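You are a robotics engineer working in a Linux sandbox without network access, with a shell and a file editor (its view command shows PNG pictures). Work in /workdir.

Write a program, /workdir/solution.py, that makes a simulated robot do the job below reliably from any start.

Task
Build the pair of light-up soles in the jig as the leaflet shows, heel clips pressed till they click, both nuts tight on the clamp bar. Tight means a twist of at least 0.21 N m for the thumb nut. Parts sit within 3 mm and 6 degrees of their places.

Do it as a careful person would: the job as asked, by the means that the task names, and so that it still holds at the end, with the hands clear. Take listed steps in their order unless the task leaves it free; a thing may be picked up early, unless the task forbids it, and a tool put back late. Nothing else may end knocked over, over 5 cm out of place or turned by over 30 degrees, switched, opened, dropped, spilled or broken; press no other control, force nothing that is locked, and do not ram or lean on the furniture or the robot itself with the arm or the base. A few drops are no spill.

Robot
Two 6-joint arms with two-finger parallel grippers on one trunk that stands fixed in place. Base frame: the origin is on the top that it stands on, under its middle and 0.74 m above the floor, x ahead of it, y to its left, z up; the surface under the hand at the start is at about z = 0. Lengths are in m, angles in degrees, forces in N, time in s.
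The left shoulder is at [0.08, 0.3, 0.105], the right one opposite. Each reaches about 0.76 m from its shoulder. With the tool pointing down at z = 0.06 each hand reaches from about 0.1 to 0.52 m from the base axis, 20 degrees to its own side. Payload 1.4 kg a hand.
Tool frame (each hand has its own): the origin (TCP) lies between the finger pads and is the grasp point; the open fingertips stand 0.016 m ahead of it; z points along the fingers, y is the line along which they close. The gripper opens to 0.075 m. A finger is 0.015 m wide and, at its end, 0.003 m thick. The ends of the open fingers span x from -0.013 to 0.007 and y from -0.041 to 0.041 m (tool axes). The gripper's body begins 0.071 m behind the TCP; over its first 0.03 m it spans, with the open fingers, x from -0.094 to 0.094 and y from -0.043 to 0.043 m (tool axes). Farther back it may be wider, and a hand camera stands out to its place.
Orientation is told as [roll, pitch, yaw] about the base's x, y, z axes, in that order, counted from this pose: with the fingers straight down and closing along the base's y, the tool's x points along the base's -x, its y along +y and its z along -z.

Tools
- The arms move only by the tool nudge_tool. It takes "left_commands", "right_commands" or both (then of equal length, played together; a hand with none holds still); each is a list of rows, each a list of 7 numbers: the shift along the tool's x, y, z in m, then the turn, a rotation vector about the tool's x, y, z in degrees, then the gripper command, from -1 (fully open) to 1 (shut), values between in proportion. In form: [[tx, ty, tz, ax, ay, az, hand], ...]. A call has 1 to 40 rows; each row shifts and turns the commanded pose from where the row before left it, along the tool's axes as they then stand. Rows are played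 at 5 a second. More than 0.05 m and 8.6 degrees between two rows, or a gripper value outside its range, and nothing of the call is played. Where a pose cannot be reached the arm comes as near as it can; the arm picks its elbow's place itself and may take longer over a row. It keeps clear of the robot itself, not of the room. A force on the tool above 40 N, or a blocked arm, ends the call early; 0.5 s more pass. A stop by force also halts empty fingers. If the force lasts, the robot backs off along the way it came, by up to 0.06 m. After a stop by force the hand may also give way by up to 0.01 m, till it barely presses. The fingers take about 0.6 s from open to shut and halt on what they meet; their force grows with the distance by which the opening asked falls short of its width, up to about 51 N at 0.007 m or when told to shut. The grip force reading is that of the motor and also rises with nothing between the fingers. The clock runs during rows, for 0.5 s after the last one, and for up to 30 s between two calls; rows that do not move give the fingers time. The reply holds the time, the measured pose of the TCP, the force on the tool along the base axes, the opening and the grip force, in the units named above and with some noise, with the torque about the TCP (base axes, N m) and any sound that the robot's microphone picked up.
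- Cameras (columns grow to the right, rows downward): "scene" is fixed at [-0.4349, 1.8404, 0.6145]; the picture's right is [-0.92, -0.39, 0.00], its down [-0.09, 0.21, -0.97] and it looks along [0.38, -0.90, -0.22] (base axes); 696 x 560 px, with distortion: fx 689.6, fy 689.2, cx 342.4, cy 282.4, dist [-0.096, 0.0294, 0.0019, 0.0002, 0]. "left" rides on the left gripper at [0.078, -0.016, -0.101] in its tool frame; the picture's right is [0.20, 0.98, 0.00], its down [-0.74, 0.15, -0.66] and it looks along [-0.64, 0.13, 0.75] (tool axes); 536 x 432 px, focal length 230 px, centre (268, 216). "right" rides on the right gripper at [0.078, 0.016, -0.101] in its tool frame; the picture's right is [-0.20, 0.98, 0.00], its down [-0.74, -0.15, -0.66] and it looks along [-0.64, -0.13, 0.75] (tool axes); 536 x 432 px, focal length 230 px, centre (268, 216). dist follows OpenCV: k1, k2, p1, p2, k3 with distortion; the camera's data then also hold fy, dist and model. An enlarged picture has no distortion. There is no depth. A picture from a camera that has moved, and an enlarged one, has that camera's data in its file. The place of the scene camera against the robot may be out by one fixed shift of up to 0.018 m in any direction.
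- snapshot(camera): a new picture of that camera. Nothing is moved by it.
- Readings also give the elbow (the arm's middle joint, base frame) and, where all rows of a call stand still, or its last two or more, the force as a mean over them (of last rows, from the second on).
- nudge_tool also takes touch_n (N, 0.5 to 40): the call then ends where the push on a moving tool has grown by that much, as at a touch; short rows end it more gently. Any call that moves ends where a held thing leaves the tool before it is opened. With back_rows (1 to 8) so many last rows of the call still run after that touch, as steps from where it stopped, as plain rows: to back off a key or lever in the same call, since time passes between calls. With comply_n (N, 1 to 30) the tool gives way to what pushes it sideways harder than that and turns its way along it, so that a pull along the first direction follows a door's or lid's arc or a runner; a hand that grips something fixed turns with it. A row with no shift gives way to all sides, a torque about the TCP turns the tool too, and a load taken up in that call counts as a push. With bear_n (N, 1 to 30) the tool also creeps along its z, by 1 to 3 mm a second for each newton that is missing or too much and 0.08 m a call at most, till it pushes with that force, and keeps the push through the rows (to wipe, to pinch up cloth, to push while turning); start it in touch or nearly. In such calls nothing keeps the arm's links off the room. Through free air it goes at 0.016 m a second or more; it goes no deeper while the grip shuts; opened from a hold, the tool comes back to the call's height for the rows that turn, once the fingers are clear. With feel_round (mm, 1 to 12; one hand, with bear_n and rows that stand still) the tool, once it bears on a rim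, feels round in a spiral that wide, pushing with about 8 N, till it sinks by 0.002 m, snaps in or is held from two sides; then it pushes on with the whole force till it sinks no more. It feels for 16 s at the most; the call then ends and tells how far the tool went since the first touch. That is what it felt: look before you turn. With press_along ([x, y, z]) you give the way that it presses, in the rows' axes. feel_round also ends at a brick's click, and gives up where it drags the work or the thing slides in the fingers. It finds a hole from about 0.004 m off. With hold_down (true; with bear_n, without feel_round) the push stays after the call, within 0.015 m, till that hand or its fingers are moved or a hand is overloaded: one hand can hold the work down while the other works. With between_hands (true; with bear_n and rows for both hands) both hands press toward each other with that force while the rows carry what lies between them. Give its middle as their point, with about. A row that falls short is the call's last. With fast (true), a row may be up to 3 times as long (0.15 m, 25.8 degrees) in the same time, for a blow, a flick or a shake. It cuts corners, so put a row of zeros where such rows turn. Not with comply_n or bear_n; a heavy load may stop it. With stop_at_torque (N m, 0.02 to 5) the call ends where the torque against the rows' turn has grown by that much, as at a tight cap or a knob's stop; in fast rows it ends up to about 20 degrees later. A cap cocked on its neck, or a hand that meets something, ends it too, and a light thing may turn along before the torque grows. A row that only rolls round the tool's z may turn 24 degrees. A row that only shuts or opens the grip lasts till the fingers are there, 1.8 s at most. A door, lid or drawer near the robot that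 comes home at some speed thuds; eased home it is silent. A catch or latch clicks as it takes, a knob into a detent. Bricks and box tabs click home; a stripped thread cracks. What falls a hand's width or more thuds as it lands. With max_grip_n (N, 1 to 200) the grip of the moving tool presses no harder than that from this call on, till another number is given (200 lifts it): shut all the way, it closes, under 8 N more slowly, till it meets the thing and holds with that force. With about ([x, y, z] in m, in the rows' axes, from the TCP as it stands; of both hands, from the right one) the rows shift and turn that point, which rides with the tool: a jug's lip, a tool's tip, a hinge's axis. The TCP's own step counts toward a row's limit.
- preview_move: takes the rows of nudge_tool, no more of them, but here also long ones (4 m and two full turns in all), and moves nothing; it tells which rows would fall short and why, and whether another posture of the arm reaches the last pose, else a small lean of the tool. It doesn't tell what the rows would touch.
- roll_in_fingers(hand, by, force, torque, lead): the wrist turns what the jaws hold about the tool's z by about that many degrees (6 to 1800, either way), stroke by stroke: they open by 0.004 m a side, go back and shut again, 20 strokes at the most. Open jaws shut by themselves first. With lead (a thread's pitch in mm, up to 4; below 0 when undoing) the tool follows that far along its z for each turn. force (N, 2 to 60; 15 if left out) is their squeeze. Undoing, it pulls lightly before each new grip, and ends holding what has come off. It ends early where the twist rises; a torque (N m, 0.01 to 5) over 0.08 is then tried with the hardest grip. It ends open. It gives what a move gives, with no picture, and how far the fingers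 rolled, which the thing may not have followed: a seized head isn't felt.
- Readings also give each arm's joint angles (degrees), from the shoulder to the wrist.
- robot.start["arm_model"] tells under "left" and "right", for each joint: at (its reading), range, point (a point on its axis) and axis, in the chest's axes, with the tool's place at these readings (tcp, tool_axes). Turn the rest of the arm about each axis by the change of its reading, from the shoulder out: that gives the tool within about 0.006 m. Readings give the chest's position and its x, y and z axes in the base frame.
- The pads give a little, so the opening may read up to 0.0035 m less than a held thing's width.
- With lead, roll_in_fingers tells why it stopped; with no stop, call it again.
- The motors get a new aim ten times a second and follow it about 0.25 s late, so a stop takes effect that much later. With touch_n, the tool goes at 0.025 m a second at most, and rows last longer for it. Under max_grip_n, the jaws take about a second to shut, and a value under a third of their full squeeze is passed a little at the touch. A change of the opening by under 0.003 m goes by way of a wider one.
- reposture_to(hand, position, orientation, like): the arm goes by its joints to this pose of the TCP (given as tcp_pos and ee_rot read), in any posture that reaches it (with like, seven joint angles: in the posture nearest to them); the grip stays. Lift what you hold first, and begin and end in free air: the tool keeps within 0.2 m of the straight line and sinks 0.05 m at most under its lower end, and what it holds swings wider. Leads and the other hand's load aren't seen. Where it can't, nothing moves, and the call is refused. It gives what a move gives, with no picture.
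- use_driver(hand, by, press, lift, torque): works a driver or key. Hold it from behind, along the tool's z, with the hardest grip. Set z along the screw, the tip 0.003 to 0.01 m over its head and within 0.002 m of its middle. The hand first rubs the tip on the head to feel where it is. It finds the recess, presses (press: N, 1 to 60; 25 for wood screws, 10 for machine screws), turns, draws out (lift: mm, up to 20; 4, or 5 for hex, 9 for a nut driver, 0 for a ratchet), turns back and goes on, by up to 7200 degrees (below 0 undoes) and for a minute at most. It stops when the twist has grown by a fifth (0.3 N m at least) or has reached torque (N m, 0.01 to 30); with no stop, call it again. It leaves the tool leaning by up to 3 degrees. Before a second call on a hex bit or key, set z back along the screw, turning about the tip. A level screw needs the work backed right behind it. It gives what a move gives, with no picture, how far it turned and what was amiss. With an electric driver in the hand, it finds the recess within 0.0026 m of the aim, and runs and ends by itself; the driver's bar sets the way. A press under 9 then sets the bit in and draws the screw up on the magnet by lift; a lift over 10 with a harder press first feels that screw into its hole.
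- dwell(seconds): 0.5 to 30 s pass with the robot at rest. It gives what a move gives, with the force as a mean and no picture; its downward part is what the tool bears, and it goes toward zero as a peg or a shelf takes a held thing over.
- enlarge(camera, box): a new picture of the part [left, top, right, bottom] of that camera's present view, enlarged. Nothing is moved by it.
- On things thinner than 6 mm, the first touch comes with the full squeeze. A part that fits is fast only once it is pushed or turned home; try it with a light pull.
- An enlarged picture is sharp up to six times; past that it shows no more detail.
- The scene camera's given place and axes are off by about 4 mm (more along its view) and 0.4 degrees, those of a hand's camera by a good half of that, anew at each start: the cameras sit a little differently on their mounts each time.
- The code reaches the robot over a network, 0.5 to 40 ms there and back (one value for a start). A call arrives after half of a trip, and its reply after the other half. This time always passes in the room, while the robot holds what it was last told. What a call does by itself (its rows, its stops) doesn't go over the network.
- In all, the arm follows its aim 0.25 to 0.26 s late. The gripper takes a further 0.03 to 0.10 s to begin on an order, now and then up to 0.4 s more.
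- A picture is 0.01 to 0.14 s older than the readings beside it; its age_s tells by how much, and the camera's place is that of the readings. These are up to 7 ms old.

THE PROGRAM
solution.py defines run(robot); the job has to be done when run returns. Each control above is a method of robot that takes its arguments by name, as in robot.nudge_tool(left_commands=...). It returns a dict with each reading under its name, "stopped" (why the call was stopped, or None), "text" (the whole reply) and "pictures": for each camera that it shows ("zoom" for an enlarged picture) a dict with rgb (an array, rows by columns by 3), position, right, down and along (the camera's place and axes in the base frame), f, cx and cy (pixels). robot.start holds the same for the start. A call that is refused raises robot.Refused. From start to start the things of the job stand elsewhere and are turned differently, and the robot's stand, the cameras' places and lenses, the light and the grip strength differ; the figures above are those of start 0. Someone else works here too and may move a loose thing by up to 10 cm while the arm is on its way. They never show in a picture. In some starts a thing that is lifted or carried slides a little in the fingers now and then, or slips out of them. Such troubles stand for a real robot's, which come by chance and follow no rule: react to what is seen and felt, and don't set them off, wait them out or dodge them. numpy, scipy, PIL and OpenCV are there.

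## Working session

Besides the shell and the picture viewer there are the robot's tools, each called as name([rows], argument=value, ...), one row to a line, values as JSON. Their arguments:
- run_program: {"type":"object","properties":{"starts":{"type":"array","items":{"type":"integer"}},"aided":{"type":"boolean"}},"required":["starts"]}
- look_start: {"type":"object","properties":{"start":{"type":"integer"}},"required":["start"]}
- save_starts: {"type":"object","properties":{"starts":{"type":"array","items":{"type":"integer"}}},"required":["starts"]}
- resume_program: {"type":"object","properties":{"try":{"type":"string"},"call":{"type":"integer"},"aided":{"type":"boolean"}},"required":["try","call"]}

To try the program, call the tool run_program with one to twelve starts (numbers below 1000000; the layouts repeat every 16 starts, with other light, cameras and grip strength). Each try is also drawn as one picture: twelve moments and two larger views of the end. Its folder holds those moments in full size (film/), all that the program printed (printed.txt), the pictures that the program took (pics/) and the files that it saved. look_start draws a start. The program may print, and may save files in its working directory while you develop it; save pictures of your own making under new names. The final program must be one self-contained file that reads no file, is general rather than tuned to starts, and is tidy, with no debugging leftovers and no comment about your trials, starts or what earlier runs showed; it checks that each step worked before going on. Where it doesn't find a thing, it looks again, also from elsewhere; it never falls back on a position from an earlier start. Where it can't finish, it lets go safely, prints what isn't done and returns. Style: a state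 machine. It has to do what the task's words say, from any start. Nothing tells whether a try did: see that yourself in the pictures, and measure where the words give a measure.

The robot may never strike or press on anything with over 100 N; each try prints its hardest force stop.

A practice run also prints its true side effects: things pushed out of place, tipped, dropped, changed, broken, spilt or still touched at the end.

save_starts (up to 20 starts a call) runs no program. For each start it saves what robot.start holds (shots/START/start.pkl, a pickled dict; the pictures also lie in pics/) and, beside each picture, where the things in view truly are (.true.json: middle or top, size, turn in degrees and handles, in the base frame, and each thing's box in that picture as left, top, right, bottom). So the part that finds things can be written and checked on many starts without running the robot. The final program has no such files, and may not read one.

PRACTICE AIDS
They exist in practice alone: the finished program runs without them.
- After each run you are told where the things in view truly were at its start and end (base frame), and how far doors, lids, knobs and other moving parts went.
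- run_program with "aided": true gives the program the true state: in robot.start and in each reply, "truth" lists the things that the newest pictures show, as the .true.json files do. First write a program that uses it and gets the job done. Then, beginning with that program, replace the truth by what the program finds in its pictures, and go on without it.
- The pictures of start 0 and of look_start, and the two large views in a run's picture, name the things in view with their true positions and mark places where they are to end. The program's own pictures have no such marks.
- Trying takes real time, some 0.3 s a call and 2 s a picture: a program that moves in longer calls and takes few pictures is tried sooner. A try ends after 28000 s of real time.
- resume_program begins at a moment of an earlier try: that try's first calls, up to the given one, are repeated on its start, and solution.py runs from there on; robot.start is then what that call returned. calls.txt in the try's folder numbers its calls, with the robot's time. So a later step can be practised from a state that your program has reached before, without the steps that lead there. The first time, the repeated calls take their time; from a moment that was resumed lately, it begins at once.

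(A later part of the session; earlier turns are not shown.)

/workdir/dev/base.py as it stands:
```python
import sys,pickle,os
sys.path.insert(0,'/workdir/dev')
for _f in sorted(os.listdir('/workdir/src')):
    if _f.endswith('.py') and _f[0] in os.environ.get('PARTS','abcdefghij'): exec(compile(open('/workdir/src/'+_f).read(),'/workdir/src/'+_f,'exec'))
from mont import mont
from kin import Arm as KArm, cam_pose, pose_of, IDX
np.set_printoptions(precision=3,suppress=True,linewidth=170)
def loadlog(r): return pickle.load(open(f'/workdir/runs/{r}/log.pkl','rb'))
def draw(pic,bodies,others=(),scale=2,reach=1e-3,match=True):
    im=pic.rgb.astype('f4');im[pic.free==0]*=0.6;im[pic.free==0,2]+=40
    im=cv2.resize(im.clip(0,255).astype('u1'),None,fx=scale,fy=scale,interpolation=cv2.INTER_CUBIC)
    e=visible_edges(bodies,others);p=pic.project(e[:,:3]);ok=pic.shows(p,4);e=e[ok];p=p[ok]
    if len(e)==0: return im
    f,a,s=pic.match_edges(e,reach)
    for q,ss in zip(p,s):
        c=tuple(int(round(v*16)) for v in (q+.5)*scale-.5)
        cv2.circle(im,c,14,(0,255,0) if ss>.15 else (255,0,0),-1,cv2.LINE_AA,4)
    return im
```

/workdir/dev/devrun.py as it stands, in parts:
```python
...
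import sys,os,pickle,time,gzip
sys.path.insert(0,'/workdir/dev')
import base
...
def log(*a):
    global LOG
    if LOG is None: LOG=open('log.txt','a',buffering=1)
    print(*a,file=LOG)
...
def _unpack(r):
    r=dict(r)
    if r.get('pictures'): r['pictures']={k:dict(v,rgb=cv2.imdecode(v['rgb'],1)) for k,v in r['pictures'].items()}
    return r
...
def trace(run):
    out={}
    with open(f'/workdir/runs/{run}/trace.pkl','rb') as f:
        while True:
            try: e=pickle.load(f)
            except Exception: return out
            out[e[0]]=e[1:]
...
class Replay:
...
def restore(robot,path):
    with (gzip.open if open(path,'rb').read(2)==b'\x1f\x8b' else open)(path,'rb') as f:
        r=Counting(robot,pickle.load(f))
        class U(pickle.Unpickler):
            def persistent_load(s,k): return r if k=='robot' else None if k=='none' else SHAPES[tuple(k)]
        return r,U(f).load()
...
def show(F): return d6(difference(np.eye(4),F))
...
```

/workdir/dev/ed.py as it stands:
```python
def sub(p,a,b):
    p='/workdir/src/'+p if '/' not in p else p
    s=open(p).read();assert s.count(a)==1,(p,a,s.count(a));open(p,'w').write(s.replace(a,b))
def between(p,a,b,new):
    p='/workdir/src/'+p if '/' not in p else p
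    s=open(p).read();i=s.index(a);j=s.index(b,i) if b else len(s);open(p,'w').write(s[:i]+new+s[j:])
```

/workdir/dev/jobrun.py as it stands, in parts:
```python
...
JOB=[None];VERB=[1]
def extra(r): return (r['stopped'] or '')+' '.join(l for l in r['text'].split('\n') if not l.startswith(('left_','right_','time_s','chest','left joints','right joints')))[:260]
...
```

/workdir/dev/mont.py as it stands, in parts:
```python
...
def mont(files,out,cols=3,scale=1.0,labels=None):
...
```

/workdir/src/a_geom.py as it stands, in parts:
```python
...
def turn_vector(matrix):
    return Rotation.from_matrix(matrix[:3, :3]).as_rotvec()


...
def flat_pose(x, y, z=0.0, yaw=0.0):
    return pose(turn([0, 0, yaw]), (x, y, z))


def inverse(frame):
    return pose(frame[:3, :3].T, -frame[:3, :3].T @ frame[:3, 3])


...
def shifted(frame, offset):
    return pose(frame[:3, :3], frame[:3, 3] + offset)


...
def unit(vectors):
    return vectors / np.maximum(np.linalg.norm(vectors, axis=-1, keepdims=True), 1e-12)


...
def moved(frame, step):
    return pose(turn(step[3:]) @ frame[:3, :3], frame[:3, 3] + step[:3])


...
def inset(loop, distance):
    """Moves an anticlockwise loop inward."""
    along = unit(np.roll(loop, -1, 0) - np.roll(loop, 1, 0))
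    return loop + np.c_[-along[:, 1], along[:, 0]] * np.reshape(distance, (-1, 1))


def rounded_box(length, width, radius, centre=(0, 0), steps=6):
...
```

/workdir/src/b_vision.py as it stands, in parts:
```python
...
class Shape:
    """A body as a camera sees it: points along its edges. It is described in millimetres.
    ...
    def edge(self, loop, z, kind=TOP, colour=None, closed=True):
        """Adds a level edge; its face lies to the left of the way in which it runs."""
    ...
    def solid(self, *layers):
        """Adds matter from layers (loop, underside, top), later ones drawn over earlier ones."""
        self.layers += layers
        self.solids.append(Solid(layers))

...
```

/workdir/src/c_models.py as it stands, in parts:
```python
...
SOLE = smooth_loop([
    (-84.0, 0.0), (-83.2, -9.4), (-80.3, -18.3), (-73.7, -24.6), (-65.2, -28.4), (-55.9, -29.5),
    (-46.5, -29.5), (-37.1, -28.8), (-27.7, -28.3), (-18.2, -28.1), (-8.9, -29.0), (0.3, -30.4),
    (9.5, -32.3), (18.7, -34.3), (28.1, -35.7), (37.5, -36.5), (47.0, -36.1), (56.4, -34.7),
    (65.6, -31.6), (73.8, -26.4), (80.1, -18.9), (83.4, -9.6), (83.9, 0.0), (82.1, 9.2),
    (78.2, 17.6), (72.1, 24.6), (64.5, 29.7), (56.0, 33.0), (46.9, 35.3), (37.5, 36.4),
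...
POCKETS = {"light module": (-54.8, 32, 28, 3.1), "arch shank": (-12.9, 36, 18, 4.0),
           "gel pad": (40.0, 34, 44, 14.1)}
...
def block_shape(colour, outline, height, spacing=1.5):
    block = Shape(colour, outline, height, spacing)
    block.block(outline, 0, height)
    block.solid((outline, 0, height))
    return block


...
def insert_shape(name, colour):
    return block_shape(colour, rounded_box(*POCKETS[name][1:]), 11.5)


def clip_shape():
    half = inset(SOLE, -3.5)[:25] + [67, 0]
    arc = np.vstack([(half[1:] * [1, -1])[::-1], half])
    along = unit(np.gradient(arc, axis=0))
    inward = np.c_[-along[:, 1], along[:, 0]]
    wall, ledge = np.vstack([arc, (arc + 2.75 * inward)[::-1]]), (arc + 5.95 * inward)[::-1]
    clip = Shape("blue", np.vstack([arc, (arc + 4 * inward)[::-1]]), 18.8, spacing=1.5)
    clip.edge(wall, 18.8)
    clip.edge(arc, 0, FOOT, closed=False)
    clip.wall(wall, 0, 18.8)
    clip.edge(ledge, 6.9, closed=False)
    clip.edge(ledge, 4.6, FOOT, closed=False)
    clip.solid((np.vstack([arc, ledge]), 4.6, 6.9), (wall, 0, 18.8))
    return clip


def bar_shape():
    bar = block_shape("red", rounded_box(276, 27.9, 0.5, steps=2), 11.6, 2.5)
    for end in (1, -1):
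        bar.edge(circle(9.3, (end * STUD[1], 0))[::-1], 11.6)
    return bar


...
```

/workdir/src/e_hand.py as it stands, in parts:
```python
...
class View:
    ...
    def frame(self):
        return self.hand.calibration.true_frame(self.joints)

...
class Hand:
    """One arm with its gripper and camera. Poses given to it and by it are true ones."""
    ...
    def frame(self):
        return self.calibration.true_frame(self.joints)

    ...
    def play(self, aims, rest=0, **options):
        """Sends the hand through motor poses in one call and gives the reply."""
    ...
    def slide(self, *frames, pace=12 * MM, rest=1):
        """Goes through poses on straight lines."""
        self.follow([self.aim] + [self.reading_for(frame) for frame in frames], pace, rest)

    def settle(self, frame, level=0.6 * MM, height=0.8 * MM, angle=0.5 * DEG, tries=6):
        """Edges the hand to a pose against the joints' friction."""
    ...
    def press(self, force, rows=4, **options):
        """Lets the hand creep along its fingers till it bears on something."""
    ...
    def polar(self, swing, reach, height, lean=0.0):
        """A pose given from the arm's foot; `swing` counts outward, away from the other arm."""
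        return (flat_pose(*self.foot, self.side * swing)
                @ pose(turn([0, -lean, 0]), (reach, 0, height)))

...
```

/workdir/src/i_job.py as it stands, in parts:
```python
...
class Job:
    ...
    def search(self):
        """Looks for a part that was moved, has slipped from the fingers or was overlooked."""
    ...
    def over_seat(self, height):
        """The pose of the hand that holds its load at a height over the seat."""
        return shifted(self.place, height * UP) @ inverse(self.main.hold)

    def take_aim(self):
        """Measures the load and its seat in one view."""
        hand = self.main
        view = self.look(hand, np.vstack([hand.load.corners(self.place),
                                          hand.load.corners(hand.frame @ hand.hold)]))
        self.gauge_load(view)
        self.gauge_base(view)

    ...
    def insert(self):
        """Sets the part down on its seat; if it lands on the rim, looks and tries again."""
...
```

View /workdir/tmp/a.png

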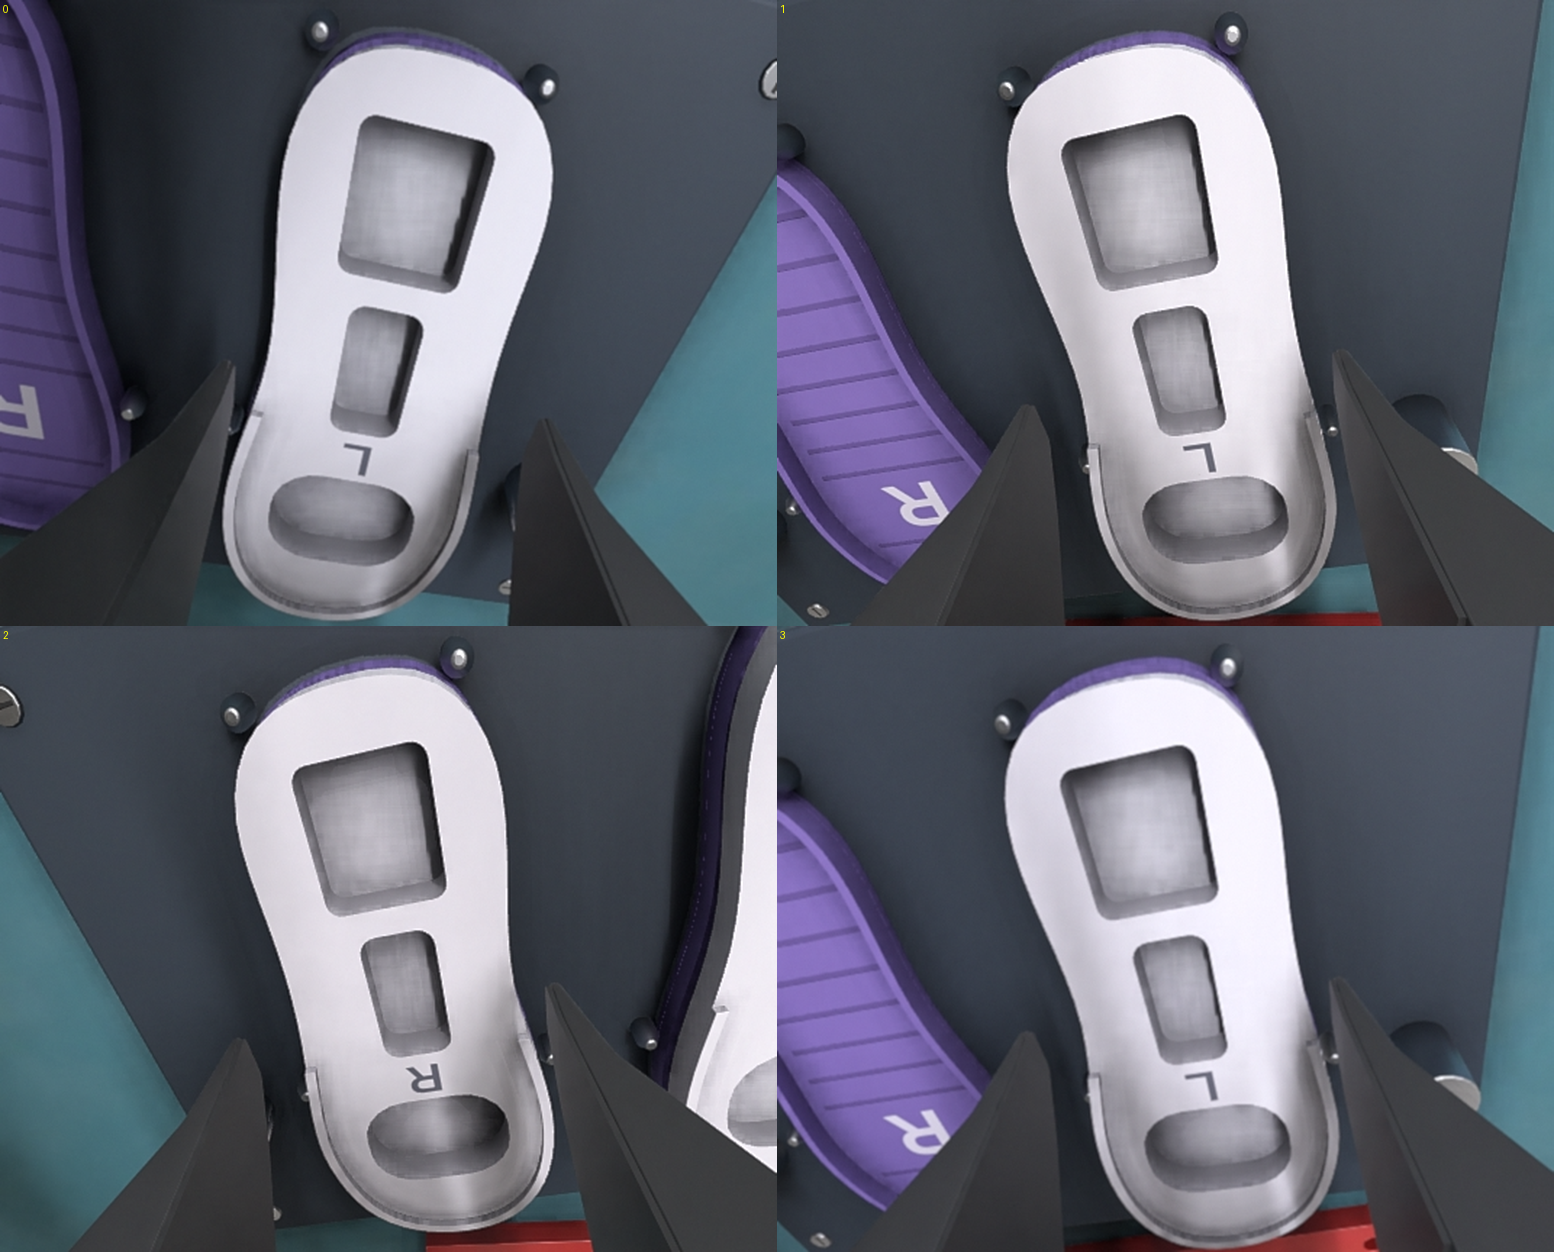

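```bash
cd /workdir; cat > /tmp/e1.py <<'E'
import sys;sys.path.insert(0,'/workdir/dev')
from ed import *
sub('c_models.py','''    return block_shape(colour, rounded_box(*POCKETS[name][1:]), 11.5)
''','''    scale = 0.987 if name == "gel pad" else 0.993
    return block_shape(colour, scale * rounded_box(*POCKETS[name][1:]), 11.4)
''')
between('c_models.py','def clip_shape','def bar_shape','''def clip_shape():
    half = inset(SOLE, -np.interp(range(176), [10, 24], [3.4, 3.7]))[:25] + [67, 0]
    arc = np.vstack([(half[1:] * [1, -1])[::-1], half])
    along = unit(np.gradient(arc, axis=0))
    inward = np.c_[-along[:, 1], along[:, 0]]
    wall, ledge = np.vstack([arc, (arc + 2.8 * inward)[::-1]]), (arc + 6.0 * inward)[::-1]
    clip = Shape("blue", np.vstack([arc, (arc + 4 * inward)[::-1]]), 18.8, spacing=1.5)
    clip.edge(wall, 18.8)
    clip.edge(arc, -0.3, FOOT, closed=False)
    clip.wall(wall, 0, 18.8)
    clip.edge(ledge, 7.2, closed=False)
    clip.solid((np.vstack([arc, ledge]), 4.6, 7.2), (wall, 0, 18.8))
    return clip


''')
E
python /tmp/e1.py; python dev/ev.py pad,clip,module,shank
cat > dev/x_seat.py <<'E'
from jobrun import *
def shuffle(hand,radius,force,n=8,turns=1,yaw=0):
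    c=hand.aim
    aims=[moved(c,[radius*np.cos(a),radius*np.sin(a),0,0,0,0]) for a in np.pi+np.arange(n*turns+1)*2*np.pi/n]+[c]
    return hand.play(aims,bear_n=force)
def experiment(robot,ck):
    robot,job=restore(robot,'/workdir/runs/'+ck);JOB[0]=job;VERB[0]=0
    hand=job.main;name=job.move.thing.name;entry=ENTRY[name]*MM
    z=lambda: show(inverse(job.place)@hand.frame@hand.hold)
    for off in ([1.5,0],[-1.5,0],[0,1.5],[1.2,-1.2],[2.5,0.5],[0,0]):
        for method in ('feel','s2','s3'):
            job.take_aim()
            hand.settle(shifted(job.over_seat(entry+2*MM),np.r_[off,0]*MM),.4*MM,1.2*MM,.3*DEG)
            t0=robot.t;hand.press(4);a=z();txt=''
            if a[2]>1.5:
                if method=='feel': r=hand.play([hand.aim]*3,bear_n=5,feel_round=3);txt=extra(r)
                else: shuffle(hand,int(method[1])*MM,4,turns=1)
            b=z();hand.press(7);c=z()
            log('RES',off,method,a[:3],b[:3],c[:3],f'{robot.t-t0:.0f}s',txt);print(off,method,a[:3],b[:3],c[:3],f'{robot.t-t0:.0f}s')
            hand.slide(job.over_seat(entry+5*MM),pace=3*MM,rest=2)
E
cat > solution.py <<'E'
import sys
sys.path.insert(0,'/workdir/dev')
from x_seat import *
def run(robot):
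    experiment(robot,'024_start48/ck_198_insert.pkl')
E
```

```text
gauge arch shank check 0.4     n 10 sup med 0.82 p10 0.68 54@471:0.61 54@500:0.69 | z 0.2±0.0
gauge arch shank check 4       n 10 sup med 0.95 p10 0.88 37@459:0.86 42@456:0.88 | z 3.9±1.7
gauge gel pad check 0.4        n 10 sup med 0.96 p10 0.94 54@392:0.93 43@407:0.94 | z 0.1±0.1
gauge gel pad check 4          n 10 sup med 0.97 p10 0.95 54@392:0.94 43@407:0.95 | z 0.2±0.4
gauge heel clip check 0.4      n  8 sup med 0.93 p10 0.91 35@533:0.91 35@501:0.91 | z -0.2±0.0
gauge heel clip check 4        n  8 sup med 0.94 p10 0.93 43@622:0.91 37@508:0.93 | z -0.4±0.1
gauge light module check 0.4   n 10 sup med 0.98 p10 0.98 42@292:0.96 37@311:0.98 | z 0.1±0.1
gauge light module check 4     n 10 sup med 0.98 p10 0.96 42@292:0.96 54@346:0.96 | z 0.5±0.3
load arch shank  0             n 24 sup med 0.98 p10 0.94 37@426:0.81 35@451:0.92 | z 0.5±0.4
load gel pad  0                n 24 sup med 0.96 p10 0.92 43@389:0.89 43@394:0.91 | z 0.9±0.6
load heel clip  0              n 17 sup med 0.87 p10 0.81 35@516:0.76 42@579:0.81 | z 0.2±0.5
load light module  0           n 20 sup med 1.00 p10 0.98 54@335:0.97 35@282:0.97 | z 0.2±0.8
spot arch shank  0             n 14 sup med 0.99 p10 0.95 42@459:0.95 42@415:0.95 | z 0.1±0.4
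spot gel pad  0                n 16 sup med 0.98 p10 0.96 35@363:0.95 37@314:0.95 | z 0.7±0.7
spot heel clip  0              n 32 sup med 0.70 p10 0.59 43@592:0.31 43@536:0.32 | z -5.8±2.5
spot light module  0           n 20 sup med 1.00 p10 0.98 33@227:0.61 43@318:0.94 | z -0.2±1.1
```

resume_program(try="024_start48", call=198)

```text
start 48: the program crashed; ended at 305 s after 2 calls; force stops 0; side effects: none; picture: runs/025_start48/film.png
truly, at the start (base frame, m): lilac outsole middle [0.305, -0.354, 0.006], turned -86.0 degrees; white midsole middle [0.184, 0.166, 0.012], turned -92.0 degrees; light module middle [0.473, 0.02, 0.006], turned -175.0 degrees; arch shank middle [0.345, 0.146, 0.006], turned -118.0 degrees; gel pad middle [0.519, 0.146, 0.006], turned 153.0 degrees; pink insole middle [0.256, 0.271, 0.02], turned -98.0 degrees; lilac outsole middle [0.305, 0.054, 0.006], turned -93.0 degrees; white midsole middle [0.244, -0.461, 0.012], turned -93.0 degrees; light module middle [0.423, -0.654, 0.006], turned 19.0 degrees; arch shank middle [0.455, -0.421, 0.006], turned -66.0 degrees; gel pad middle [0.478, -0.483, 0.006], turned 105.0 degrees; pink insole middle [0.289, -0.556, 0.02], turned -90.0 degrees; clamp bar middle [0.476, -0.164, 0.006], turned -88.0 degrees; thumb nut middle [0.395, 0.238, 0.008], turned -64.0 degrees; heel clip middle [0.376, -0.463, 0.01], turned 93.0 degrees; thumb nut middle [0.474, -0.34, 0.008], turned -61.0 degrees
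truly, at the end (base frame, m): lilac outsole middle [0.33, -0.095, 0.018], turned -90.0 degrees; white midsole middle [0.344, 0.072, 0.012], turned -77.0 degrees; light module middle [0.473, 0.02, 0.006], turned -175.0 degrees; arch shank middle [0.345, 0.146, 0.006], turned -118.0 degrees; gel pad middle [0.519, 0.146, 0.006], turned 153.0 degrees; pink insole middle [0.256, 0.271, 0.02], turned -98.0 degrees; lilac outsole middle [0.33, -0.204, 0.018], turned -91.0 degrees; white midsole middle [0.244, -0.461, 0.012], turned -93.0 degrees; light module middle [0.423, -0.654, 0.006], turned 19.0 degrees; arch shank middle [0.455, -0.421, 0.006], turned -66.0 degrees; gel pad middle [0.478, -0.483, 0.006], turned 105.0 degrees; pink insole middle [0.289, -0.556, 0.02], turned -90.0 degrees; clamp bar middle [0.476, -0.164, 0.006], turned -88.0 degrees; heel clip middle [0.617, 0.19, 0.01], turned -173.0 degrees; thumb nut middle [0.395, 0.238, 0.008], turned -64.0 degrees; heel clip middle [0.376, -0.463, 0.01], turned 93.0 degrees
Traceback (most recent call last):
  File "solution.py", line 5, in run
    experiment(robot,'024_start48/ck_198_insert.pkl')
    ~~~~~~~~~~^^^^^^^^^^^^^^^^^^^^^^^^^^^^^^^^^^^^^^^
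  File "/workdir/dev/x_seat.py", line 12, in experiment
    job.take_aim()
    ~~~~~~~~~~~~^^
  File "/workdir/dev/jobrun.py", line 6, in g
    r=f(*a,**k);after(r,*a,**k);return r
  File "/workdir/src/i_job.py", line 335, in take_aim
    self.gauge_load(view)
    ~~~~~~~~~~~~~~~^^^^^^
  File "/workdir/dev/jobrun.py", line 6, in g
    r=f(*a,**k);after(r,*a,**k);return r
  File "/workdir/src/i_job.py", line 135, in gauge_load
    raise Trouble(f"the {hand.load.name} does not sit right in the fingers")
base.Trouble: the midsole does not sit right in the fingers
```

```bash
cd /workdir; sed -n '183,200p' runs/024_start48/calls.txt | cut -c1-170; echo; cat runs/025_start48/calls.txt | tail -22 | cut -c1-170; cat runs/025_start48/log.txt; grep -n -A12 "== approach ('midsole', 1) \[183" runs/024_start48/log.txt | cut -c1-200; ls runs/025_start48 runs/025_start48/pics | head -30
```

```text
183 279.0 s nudge_tool
184 284.8 s nudge_tool
185 291.5 s nudge_tool
186 291.5 s snapshot
187 291.6 s enlarge
188 293.2 s nudge_tool
189 294.1 s nudge_tool
190 295.9 s nudge_tool
191 297.5 s nudge_tool
192 298.8 s nudge_tool
193 302.4 s nudge_tool
194 302.4 s snapshot
195 302.5 s enlarge
196 304.8 s nudge_tool
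197 304.8 s snapshot
198 304.8 s enlarge
199 306.0 s nudge_tool
200 306.9 s nudge_tool

179 274.6 s nudge_tool
180 275.9 s nudge_tool
181 276.7 s nudge_tool
182 277.8 s nudge_tool
183 279.1 s nudge_tool
184 284.9 s nudge_tool
185 291.4 s nudge_tool
186 291.4 s snapshot
187 291.5 s enlarge
188 293.1 s nudge_tool
189 294.0 s nudge_tool
190 295.8 s nudge_tool
191 297.3 s nudge_tool
192 298.6 s nudge_tool
193 302.2 s nudge_tool
194 302.2 s snapshot
195 302.3 s enlarge
196 304.6 s nudge_tool
197 304.6 s snapshot
198 304.6 s enlarge
199 304.7 s snapshot
200 304.8 s enlarge
62:== approach ('midsole', 1) [183] t=279 right final thing [268.98  51.76   0.     0.     0.    14.78] grasp [-18.     1.06  10.     0.     0.     0.  ] gap 75.0
63-   [187] spot n=1 sup 1.00 seen 992 step [ 0.29  1.01  0.8   0.13 -0.1   0.58] 
64-== grip ('midsole', 1) [187] t=292 
65-   [189] settled [-0.04 -0.8  -1.18  0.16  0.1  -0.09]
66-   [190] settled [-0.1   0.13 -0.16  0.07  0.08 -0.1 ]
67-   [191] r {'max_grip_n': 200} at [250.76  48.81   9.56   0.18   0.08  15.36] F [ 0.8  0.6 -0.2] T 0.0 gap 59.1 
68-== fit ('midsole', 1) [192] t=299 
69-   [195] load n=1 sup 0.99 seen 627 step [ 0.1   0.02  0.55  0.31 -0.04  0.07] 
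70-   [195] gauge jig z1.5 sup 0.98 seen 722 step [ 0.29 -1.19 -1.45  0.08 -0.35  0.18]
71-        -> rel [-2.14  2.27 36.08  0.1   0.17 -0.08]
72-   [198] load n=1 sup 1.00 seen 627 step [ 0.01  0.01  0.04  0.07  0.02 -0.  ] 
73-   [198] gauge jig z1.5 sup 0.95 seen 686 step [ 0.12  0.09  0.11 -0.08 -0.11 -0.03]
74-        -> rel [-0.97  1.67 15.09  0.35  0.28 -0.16]
runs/025_start48:
calls.txt
film
film.png
pics
printed.txt
solution.py
trace.pkl

runs/025_start48/pics:
225_zoom.json
225_zoom.png
226_right.json
226_right.png
227_zoom.json
227_zoom.pngcat: runs/025_start48/log.txt: No such file or directory
```

View /workdir/runs/025_start48/film.png

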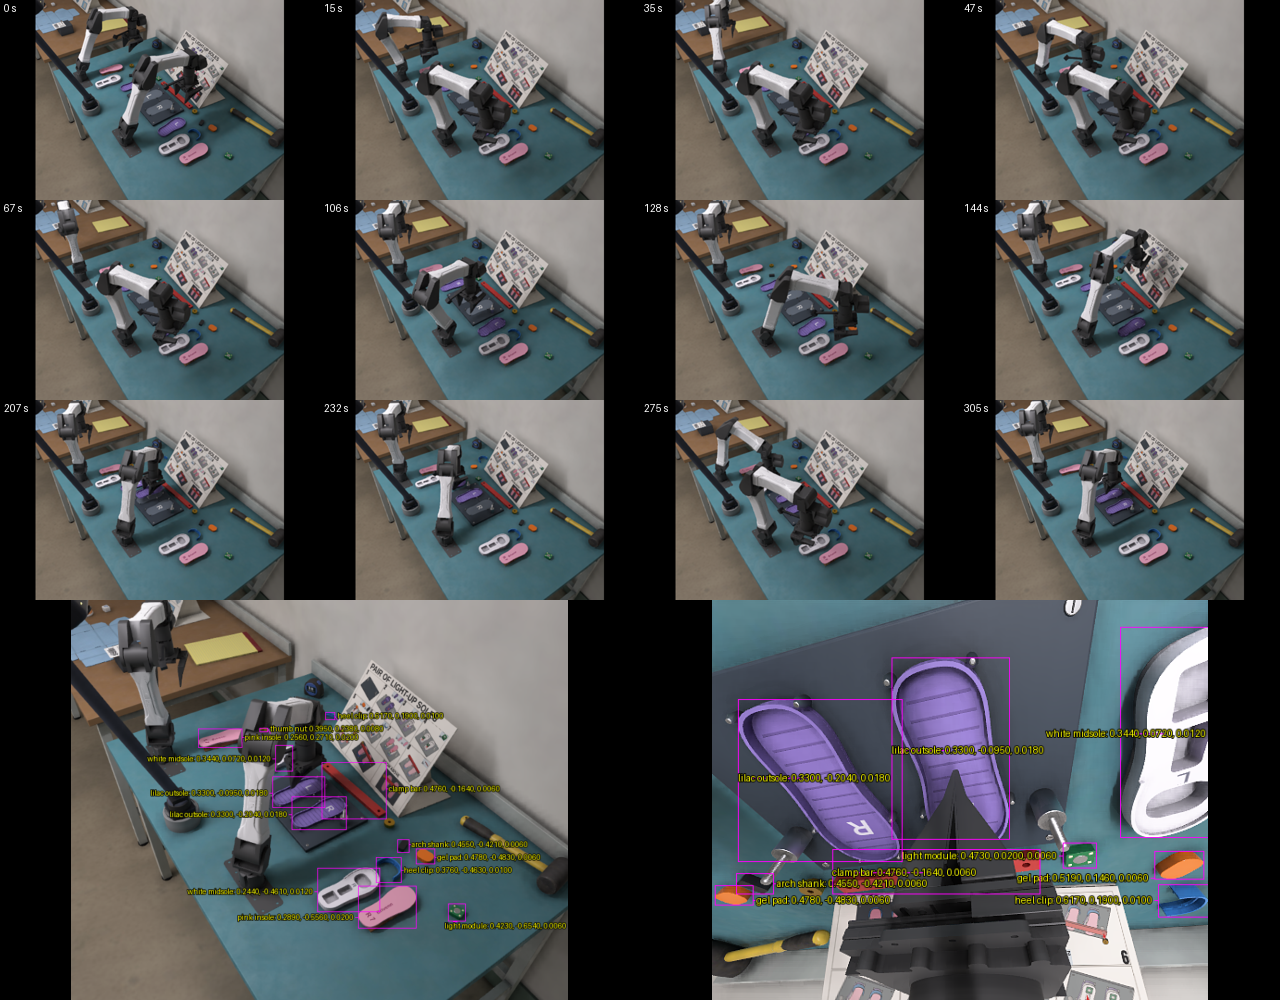

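```bash
cd /workdir; sed -n '/== approach (.midsole., 1) \[169/,/== approach (.midsole., 1) \[183/p' runs/024_start48/log.txt | cut -c1-200; diff <(head -198 runs/024_start48/calls.txt) <(head -198 runs/025_start48/calls.txt) | head -20
```

```text
== approach ('midsole', 1) [169] t=254 left [268.  52.  15.] thing [196.79 163.6    0.     0.     0.    -1.22] grasp [-18.     1.06  10.     0.     0.     0.  ] gap 75.0
   [173] spot n=1 sup 1.00 seen 992 step [-0.78  0.08 -0.56  0.19 -0.04 -0.14] 
== grip ('midsole', 1) [173] t=264 
   [174] settled [ 0.45 -0.14  0.15 -0.01 -0.22  0.02]
   [175] settled [-0.12 -0.86  0.04 -0.   -0.22 -0.08]
   [176] l {'max_grip_n': 200} at [177.61 163.71   9.85   0.1   -0.14  -1.24] F [ 0.8 -0.3  0.9] T 0.03 gap 59.0 
== ferry ('midsole', 1) [177] t=270 
   [180] l {'bear_n': 3} at [250.85  48.06   9.81  -0.17   0.02  14.9 ] F [ 0.2 -0.9  5.5] T -0.01 gap 59.0 
== choose ('midsole', 1) [183] t=279 
== approach ('midsole', 1) [183] t=279 right final thing [268.98  51.76   0.     0.     0.    14.78] grasp [-18.     1.06  10.     0.     0.     0.  ] gap 75.0
4c4
< 4 9.4 s snapshot
---
> 4 9.3 s snapshot
14c14
< 14 21.8 s snapshot
---
> 14 21.7 s snapshot
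18,19c18,19
< 18 26.2 s snapshot
< 19 28.4 s nudge_tool
---
> 18 26.1 s snapshot
> 19 28.3 s nudge_tool
21c21
< 21 30.6 s nudge_tool
---
> 21 30.5 s nudge_tool
23c23
< 23 32.5 s nudge_tool
```

```bash
cd /workdir; grep -n -B9 -A8 "left the tool" runs/024_start54/log.txt | cut -c1-260 | head -40; echo ....; grep -n -B6 -A10 "left the tool" runs/024_start43/log.txt | cut -c1-260 | head -30; echo ....; grep -n -B5 -A3 "steps farther" runs/024_start33/log.txt | cut -c1-260|head -20; echo ....; head -30 runs/024_start41/log.txt | cut -c1-330
```

```text
1-== survey ('outsole', 1) [0] t=0 
2-== choose ('outsole', 1) [110] t=160 
3-== approach ('outsole', 1) [110] t=160 left final thing [226.64  41.69   0.     0.     0.    -0.81] grasp [-18.     1.06   3.     0.     0.     0.  ] gap 75.0
4-   [113] spot n=1 sup 1.00 seen 885 step [-0.09  0.66 -0.22  0.34  0.   -0.15] 
5-== grip ('outsole', 1) [113] t=187 
6-   [116] settled [ 0.64  0.28 -0.4   0.15 -0.31 -0.04]
7-   [117] settled [ 0.23  0.29  0.28  0.06 -0.31 -0.15]
8-   [118] l {'max_grip_n': 200} at [209.24  43.16   3.25  -0.14  -0.4   -0.98] F [ 1.1 -0.4  0.3] T 0.0 gap 58.6 
9-== fit ('outsole', 1) [119] t=195 
10:   [120] l {} rel [  -7.99 -163.44   73.06    0.24    0.49   -0.54] F [-1.3  0.1 -0.8] T -0.01 gap 0.2 stopped in row 10 (left hand): the held thing left the tool; the commanded pose is now the measured onestopped in row 10 (left hand): the held thing left 
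11:!! fit: the left arm was stopped: stopped in row 10 (left hand): the held thing left the tool; the commanded pose is now the measured one
12-== recover ('outsole', 1) [120] t=198 
13-== choose ('outsole', 1) [122] t=202 
14-== search ('outsole', 1) [122] t=202 
15-== choose ('outsole', 1) [124] t=204 
16-== approach ('outsole', 1) [124] t=204 left final thing [199.93  54.6    0.     0.     0.   -10.2 ] grasp [-18.     1.06   3.     0.     0.     0.  ] gap 70.9
17-   [127] spot n=1 sup 1.00 seen 885 step [ 0.68  0.53 -0.01  0.29 -0.03 -0.11] 
18-== grip ('outsole', 1) [127] t=208 
19-   [128] settled [ 0.22 -0.6   0.65 -0.09 -0.27  0.19]
....
450-== grip ('insole', 1) [703] t=986 
451-   [706] settled [-0.62  0.46 -0.29 -0.   -0.14  0.12]
452-   [708] settled [ 0.75  0.25 -0.26 -0.11  0.17 -0.27]
453-   [709] l {'bear_n': 2} at [299.33  71.01   0.14  -0.11   0.08   0.24] F [-0.4  0.9  1.8] T -0.01 gap 68.7 
454-   [710] l {'max_grip_n': 200} at [299.12  71.37   0.14  -0.21   0.07   0.44] F [-0.3  1.   1.4] T -0.03 gap 49.7 
455-== fit ('insole', 1) [711] t=997 
456:   [712] l {} rel [  27.14 -183.35   49.53    0.79    0.53    1.1 ] F [-0.2 -0.1 -0.7] T -0.01 gap 0.0 stopped in row 10 (left hand): the held thing left the tool; the commanded pose is now the measured onestopped in row 10 (left hand): the held thing left
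457:!! fit: the left arm was stopped: stopped in row 10 (left hand): the held thing left the tool; the commanded pose is now the measured one
458-== give_up ('insole', 1) [712] t=1000 
459-!! Not done: left insole, right insole, clamp bar, left thumb nut, right thumb nut
460-== finish ('insole', 1) [714] t=1003 
461-END None ('insole', 1) t=1008 cpu=126
....
102-   [224] gauge midsole z0.4 sup 1.00 seen 1014 step [-0.07 -0.48  0.29  0.02  0.06  0.31]
103-== choose ('light module', 1) [224] t=320 
104-== approach ('light module', 1) [224] t=320 left final thing [376.89  79.21   0.     0.     0.   111.22] grasp [  0.    0.    5.5   0.    0.  180. ] gap 46.0
105-   [227] spot n=2 sup 1.00 seen 166 step [ 0.64  0.95 -0.99 -0.72  0.76  2.14] 
106-== grip ('light module', 1) [227] t=324 
107:!! grip: row 1 steps farther than a row can; nothing moved
108-== recover ('light module', 1) [228] t=326 
109-== choose ('light module', 1) [230] t=332 
110-== search ('light module', 1) [230] t=332 
....
== survey ('outsole', 1) [0] t=0 
== choose ('outsole', 1) [110] t=159 
== approach ('outsole', 1) [110] t=159 right [ 396. -620. -105.] thing [ 200.94 -335.84    0.      0.      0.    178.32] grasp [-18.     1.06   3.     0.     0.   180.  ] gap 70.9
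   [113] spot n=1 sup 0.06 seen 761 step [-1.63 -0.56  1.69  0.03 -0.19 -1.6 ] 
== search ('outsole', 1) [113] t=192 
== choose ('outsole', 1) [115] t=195 
== approach ('outsole', 1) [115] t=195 right final thing [ 109.75 -360.83    0.     -0.     -0.   -173.04] grasp [-18.     1.06   3.     0.     0.     0.  ] gap 75.0
   [116] r {} at [ 161.8  -340.16   91.05    0.05   -0.39  -88.42] F [0.4 0.4 0.2] T 0.06 gap 75.1 right hand out of reach, approached as far as the arm can: row 15 (row 15: the arm would meet the robot's body; short by 0.003 m and 6.0 degrees)
!! approach: the right arm fell short of its goal
== recover ('outsole', 1) [116] t=199 
== choose ('outsole', 1) [118] t=202 
== search ('outsole', 1) [118] t=202 
== choose ('outsole', 1) [120] t=205 
== approach ('outsole', 1) [120] t=205 right final thing [ 110.36 -360.48    0.     -0.     -0.   -172.92] grasp [-18.     1.06   3.     0.     0.     0.  ] gap 75.0
   [121] r {} at [ 140.26 -372.18   90.59   -0.15    0.02 -103.92] F [1.  0.6 0.2] T 0.04 gap 75.1 right hand out of reach, approached as far as the arm can: row 11 (row 11: the arm would meet the robot's body; short by 0.004 m and 5.0 degrees)
!! approach: the right arm fell short of its goal
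== recover ('outsole', 1) [121] t=208 
== choose ('outsole', 1) [123] t=212 
== search ('outsole', 1) [123] t=212 
== choose ('outsole', 1) [125] t=215 
== approach ('outsole', 1) [125] t=215 right final thing [ 110.11 -360.47    0.     -0.     -0.   -172.83] grasp [-18.     1.06   3.     0.     0.     0.  ] gap 75.0
   [126] r {} at [ 142.18 -369.64   90.78    0.12   -0.2  -104.72] F [ 0.1 -1.   0. ] T -0.01 gap 75.1 right hand out of reach, approached as far as the arm can: row 11 (row 11: the arm would meet the robot's body; short by 0.002 m and 3.0 degrees)
!! approach: the right arm fell short of its goal
== give_up ('outsole', 1) [126] t=218 
!! Not done: left outsole, right outsole, left midsole, right midsole, left light module, right light module, left gel pad, right gel pad, left arch shank, right arch shank, left heel clip, right heel clip, left insole, right insole, clamp bar, left thumb nut, right thumb nut
== finish ('outsole', 1) [126] t=218 
END None ('outsole', 1) t=221 cpu=75
```

```bash
cd /workdir; cat > /tmp/v.py <<'E'
import sys;sys.path.insert(0,'/workdir/dev')
from jobrun import *
tr=trace('024_start33')
for n in (225,228,229):
    k,kw,r=tr[n];print(n,k,np.round(kw.get('left_commands'),3),r['text'][:700])
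R=Replay.__new__(Replay);R.start=None
r,job=restore(R,'/workdir/runs/024_start33/ck_227_grip.pkl')
print(show(job.move.thing.frame),show(job.move.hand.frame),job.move.thing.lies_level,job.main.foot,job.main.linkage.limits/DEG)
E
python /tmp/v.py 2>&1 | cut -c1-200 | tail -60
```

```text
right_ft_force: [0.9, 0.9, -0.4]
right_mean force: [-0.27, 0.16, 0.28]
right_torque: [0.02, 0.04, 0.0]
right_finger_gap: 0.075
right_grip_force: 0.1
right_joint angles: [-58.8, -12.6, 0.0, 105.1, 79.8, 90.8, 1.0]
right_elbow: [0.0407, -0.2687, 0.3625]
left joints allow a turn about the tool
228 nudge_tool [[-0.005  0.     0.006 -0.225 -0.884 -0.211 -0.227]
 [-0.005  0.     0.006 -0.225 -0.884 -0.211 -0.227]
 [-0.005  0.     0.006 -0.225 -0.884 -0.211 -0.227]
 [-0.005  0.     0.006 -0.225 -0.884 -0.211 -0.227]
 [-0.005  0.     0.006 -0.225 -0.884 -0.211 -0.227]
 [ 0.    -0.    -0.     0.     0.     0.    -0.227]] time_s: 326.1
left_tcp_pos: [0.335, 0.1381, 0.0784]
left_ee_rot: [-4.0, 16.9, -66.7]
left_ft_force: [-3.5, 11.2, 15.6]
left_torque: [-0.11, 0.48, -0.24]
left_finger_gap: 0.0461
left_grip_force: 0.5
left_joint angles: [36.8, 35.1, 0.0, 74.5, 87.1, 94.8, -28.6]
left_elbow: [0.1978, 0.195, 0.3201]
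right_tcp_pos: [0.1613, -0.4704, 0.1677]
right_ee_rot: [-0.6, -7.7, -59.9]
right_ft_force: [0.1, -0.2, 0.0]
right_torque: [-0.01, -0.01, -0.01]
right_finger_gap: 0.075
right_grip_force: 0.1
right_joint angles: [-58.8, -12.6, 0.0, 105.1, 79.8, 90.8, 1.0]
right_elbow: [0.0407, -0.2687, 0.3625]
left joints allow a turn about the tool's z of: [90.0, -150.0]
chest position: [-0.0001, -0.0, 0.1051]
chest ax
229 nudge_tool [[ 0.    -0.    -0.     0.     0.     0.    -0.227]
 [ 0.    -0.    -0.     0.     0.     0.    -0.227]] time_s: 327.8
left_tcp_pos: [0.335, 0.1381, 0.0785]
left_ee_rot: [-4.0, 16.9, -66.7]
left_ft_force: [-4.1, 11.7, 14.9]
left_mean force: [-3.47, 11.46, 15.32]
left_torque: [-0.06, 0.43, -0.28]
left_finger_gap: 0.0461
left_grip_force: 0.2
left_joint angles: [36.8, 35.1, 0.0, 74.5, 87.1, 94.9, -28.6]
left_elbow: [0.1978, 0.195, 0.3201]
right_tcp_pos: [0.1614, -0.4704, 0.1677]
right_ee_rot: [-0.6, -7.7, -59.9]
right_ft_force: [-0.3, 0.0, -0.4]
right_mean force: [-0.01, -0.17, -0.39]
right_torque: [0.01, -0.01, -0.01]
right_finger_gap: 0.075
right_grip_force: 0.1
right_joint angles: [-58.8, -12.6, 0.0, 105.1, 79.8, 90.8, 1.0]
right_elbow: [0.0407, -0.2687, 0.3625]
left joints allow a turn about t
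[377.23  74.09   0.     0.     0.   112.19] [330.26 144.24  63.6    5.5   18.16 -68.36] True [0.06 0.3  0.  ] [[-148.  173.]
 [ -88.  118.]
 [   2.  175.]
 [ -88.   88.]
 [   2.  178.]
 [-118.  118.]]
```

```bash
cd /workdir; cat > /tmp/v.py <<'E'
import sys;sys.path.insert(0,'/workdir/dev')
from jobrun import *
from devrun import _unpack
tr=trace('024_start33')
for n in (222,225,228,229,230):
    k,kw,r=tr[n];print(n,k,len(kw.get('left_commands')),r['left_tcp_pos'],r['left_ee_rot'],r['left_ft_force'],r['left_joint angles'],extra(r))
print(np.round(tr[225][1]['left_commands'],3))
ims=[_unpack(tr[n][2])['pictures'] for n in (226,227)]
mont([list(i.values())[0]['rgb'] for i in ims],'/workdir/tmp/a.png',2,1.4)
E
python /tmp/v.py 2>&1 | cut -c1-300 | tail -60; ls runs/024_start33/film
```

```text
222 nudge_tool 8 [0.2621, 0.1948, 0.0773] [-0.2, 0.6, 1.8] [0.4, 0.1, 0.6] [22.6, 0.5, 0.0, 115.1, 64.8, 89.5, 24.4] 
225 nudge_tool 16 [0.3354, 0.1397, 0.0795] [-5.0, 16.6, -67.3] [-6.6, 10.8, 1.8] [36.3, 35.1, 0.0, 74.3, 87.5, 94.1, -29.7] 
228 nudge_tool 6 [0.335, 0.1381, 0.0784] [-4.0, 16.9, -66.7] [-3.5, 11.2, 15.6] [36.8, 35.1, 0.0, 74.5, 87.1, 94.8, -28.6] 
229 nudge_tool 2 [0.335, 0.1381, 0.0785] [-4.0, 16.9, -66.7] [-4.1, 11.7, 14.9] [36.8, 35.1, 0.0, 74.5, 87.1, 94.9, -28.6] 
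230 nudge_tool 20 [0.3433, 0.1255, 0.1039] [1.0, 8.7, -65.4] [-0.3, 0.5, 0.1] [37.6, 28.8, 0.0, 75.2, 83.2, 94.9, -27.6] 
[[ 0.     0.001  0.006 -0.17   0.475  0.27  -0.227]
 [-0.007 -0.005 -0.002  0.026 -0.061  3.959 -0.227]
 [-0.012 -0.007 -0.002  0.034 -0.091  5.822 -0.227]
 [-0.012 -0.006 -0.002  0.028 -0.093  5.822 -0.227]
 [-0.013 -0.006 -0.001  0.024 -0.094  5.822 -0.227]
 [-0.013 -0.005 -0.     0.019 -0.095  5.822 -0.227]
 [-0.014 -0.004  0.     0.014 -0.096  5.822 -0.227]
 [-0.014 -0.003  0.001  0.008 -0.097  5.822 -0.227]
 [-0.014 -0.003  0.002  0.003 -0.097  5.822 -0.227]
 [-0.015 -0.002  0.003 -0.002 -0.098  5.822 -0.227]
 [-0.015 -0.001  0.003 -0.008 -0.098  5.822 -0.227]
 [-0.015 -0.     0.004 -0.013 -0.097  5.822 -0.227]
 [-0.01   0.     0.003 -0.012 -0.066  3.959 -0.227]
 [-0.004  0.     0.001 -0.005 -0.027  1.63  -0.227]
 [ 0.    -0.    -0.     0.     0.     0.    -0.227]
 [ 0.    -0.    -0.     0.     0.     0.    -0.227]]
00_0s.png
01_28s.png
02_46s.png
03_100s.png
04_119s.png
05_152s.png
06_217s.png
07_270s.png
08_318s.png
09_397s.png
10_466s.png
11_573s.png
```

View /workdir/tmp/a.png

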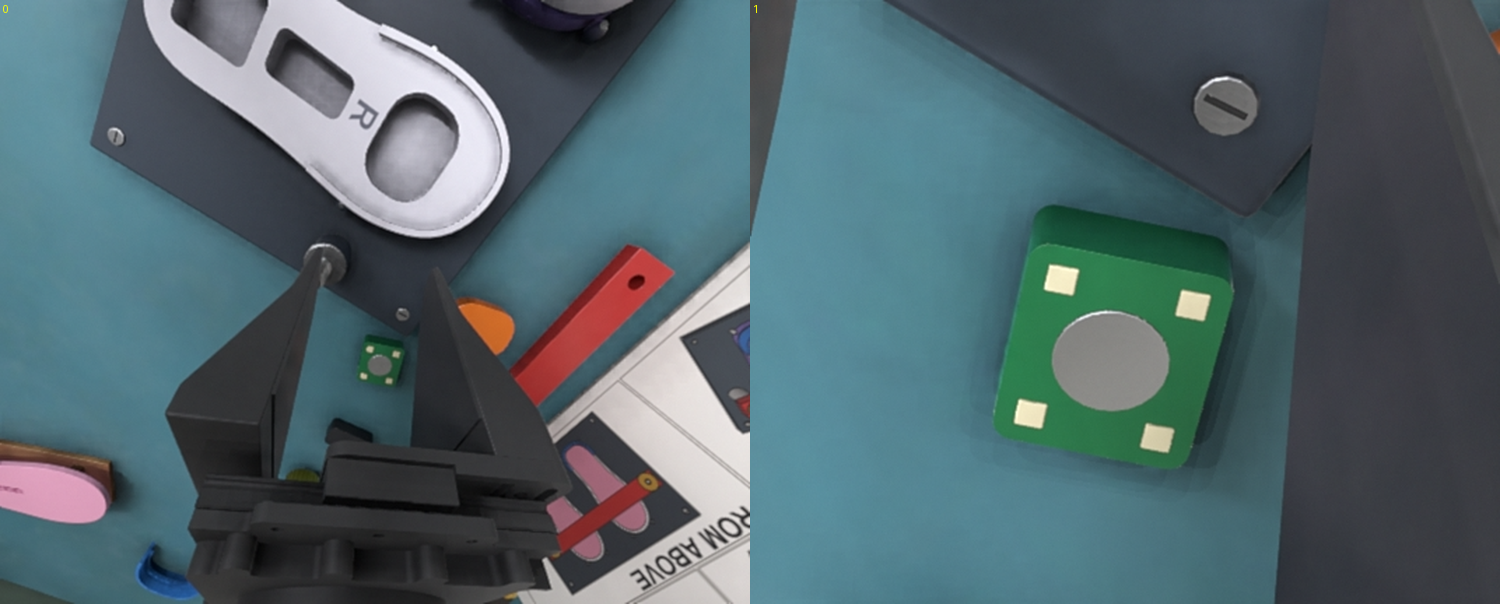

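```bash
cd /workdir; cat > solution.py <<'E'
import sys,re
sys.path.insert(0,'/workdir/dev')
from jobrun import *
def run(robot):
    for name in ('left',):
      h=Hand(robot,name)
      for swing in (0,-60,100):
       for z in (0.005,0.06,0.11) if swing==0 else (0.005,):
        for lean in (-30,-15,0,15) if swing==0 else (0,):
          out=[]
          for roll in range(-110,111,22):
            rs=[0.27]+list(np.arange(0.2,0.035,-0.01))
            F=[h.polar(swing*DEG,r,z,lean*DEG)@flat_pose(0,0,0,roll*DEG) for r in rs]
            rows=[];aim=h.aim
            for f in F:
                st=GRIP@inverse(aim)@f@inverse(GRIP);rows.append([float(v) for v in (*st[:3,3],*turn_vector(st)/DEG,-1)]);aim=f
            try: t=robot.preview_move(left_commands=rows)['text']
            except robot.Refused as e: t='REF '+str(e)
            if roll==0: log(swing,z,lean,t)
            m=re.search(r'rows? (\d+)',t)
            room=h.calibration.room(np.array(F));k=np.flatnonzero(room<0)
            out.append((f'{rs[int(m[1])-1]*100:.0f}{"B" if "body" in t else "j"}' if m else '-')+'/'+(f'{rs[k[0]]*100:.0f}' if len(k) else '-'))
          print(swing,z,lean,' '.join(o.rjust(7) for o in out))
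E
```

```text
(no output)
```

run_program(starts=[41])

```text
start 41: the program ran to its end; ended at 3 s after 154 calls; force stops 0; side effects: none; picture: runs/026_start41/film.png
truly, at the start (base frame, m): lilac outsole middle [0.203, -0.335, 0.006], turned 89.0 degrees; white midsole middle [0.251, 0.162, 0.012], turned -89.0 degrees; light module middle [0.486, 0.112, 0.006], turned -129.0 degrees; arch shank middle [0.409, 0.114, 0.006], turned -72.0 degrees; gel pad middle [0.218, 0.35, 0.006], turned -72.0 degrees; pink insole middle [0.267, 0.256, 0.02], turned -91.0 degrees; lilac outsole middle [0.226, 0.059, 0.006], turned -89.0 degrees; white midsole middle [0.227, -0.467, 0.012], turned -96.0 degrees; light module middle [0.376, -0.358, 0.006], turned 0.0 degrees; arch shank middle [0.392, -0.437, 0.006], turned -76.0 degrees; gel pad middle [0.319, -0.597, 0.006], turned -17.0 degrees; pink insole middle [0.184, -0.569, 0.02], turned -91.0 degrees; clamp bar middle [0.427, -0.16, 0.006], turned 87.0 degrees; heel clip middle [0.525, 0.192, 0.01], turned 77.0 degrees; thumb nut middle [0.617, 0.058, 0.008], turned -162.0 degrees; heel clip middle [0.491, -0.469, 0.01], turned 30.0 degrees
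truly, at the end (base frame, m): lilac outsole middle [0.203, -0.335, 0.006], turned 89.0 degrees; white midsole middle [0.251, 0.162, 0.012], turned -89.0 degrees; light module middle [0.486, 0.112, 0.006], turned -129.0 degrees; arch shank middle [0.409, 0.114, 0.006], turned -72.0 degrees; gel pad middle [0.218, 0.35, 0.006], turned -72.0 degrees; pink insole middle [0.267, 0.256, 0.02], turned -91.0 degrees; lilac outsole middle [0.226, 0.059, 0.006], turned -89.0 degrees; white midsole middle [0.227, -0.467, 0.012], turned -96.0 degrees; light module middle [0.376, -0.358, 0.006], turned 0.0 degrees; arch shank middle [0.392, -0.437, 0.006], turned -76.0 degrees; gel pad middle [0.319, -0.597, 0.006], turned -17.0 degrees; pink insole middle [0.184, -0.569, 0.02], turned -91.0 degrees; clamp bar middle [0.427, -0.16, 0.006], turned 87.0 degrees; heel clip middle [0.525, 0.192, 0.01], turned 77.0 degrees; thumb nut middle [0.617, 0.058, 0.008], turned -162.0 degrees; heel clip middle [0.491, -0.469, 0.01], turned 30.0 degrees
0 0.005 -30   9B/27   8B/27   7B/27   6B/27   9B/27   9B/27   4B/27   5B/27   7B/27   8B/27   8B/27
0 0.005 -15   11B/-   10B/-   10B/-    8B/-   12B/-   12B/-    7B/-    7B/-    9B/-   10B/-   11B/-
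0 0.005 0   13B/-   12B/-   12B/-   12B/-   15B/-   16B/-   11B/-    9B/-   12B/-   12B/-   13B/-
0 0.005 15   14B/4   13B/-   12B/-   16B/-   19B/-   19B/-   15B/-   11B/-   13B/-   13B/-   14B/4
0 0.06 -30  27j/27  27j/27  27j/27  27j/27  27j/27  27j/27  27j/27  27j/27  27j/27  27j/27  27j/27
0 0.06 -15  11B/11   10B/8    9B/6    8B/4    9B/-    9B/-    6B/-    8B/4    9B/6   10B/8  11B/11
0 0.06 0   12B/8   11B/7   11B/5    9B/4   12B/4   12B/4    7B/4    9B/4   11B/5   11B/7   12B/8
0 0.06 15   15B/8   14B/7   13B/6   13B/5   17B/4   17B/4   10B/4   11B/5   13B/6   14B/7   15B/8
0 0.11 -30  27j/27  27j/27  27j/27  27j/27  27j/27  27j/27  27j/27  27j/27  27j/27  27j/27  27j/27
0 0.11 -15  27j/27  27j/27  27j/27  27j/27  27j/27  27j/27  27j/27  27j/27  27j/27  27j/27  27j/27
0 0.11 0  11j/16  10B/14  10B/13   9B/12   7B/11   7B/11   7B/11   9B/12  10B/13  10B/14  11j/16
0 0.11 15  11B/12  10B/10   10B/9    9B/8    9B/8    9B/8    7B/8    9B/8   10B/9  11B/10  12B/12
-60 0.005 0   17B/-   15B/-   15B/-   14B/-   15B/-   16B/-   11B/-    9B/-   12B/-   14B/-   15B/-
100 0.005 0   17B/-   16B/-   15B/-   14B/-   15B/-   15B/-   11B/-   12B/-   15B/-   27j/-   27j/5
```

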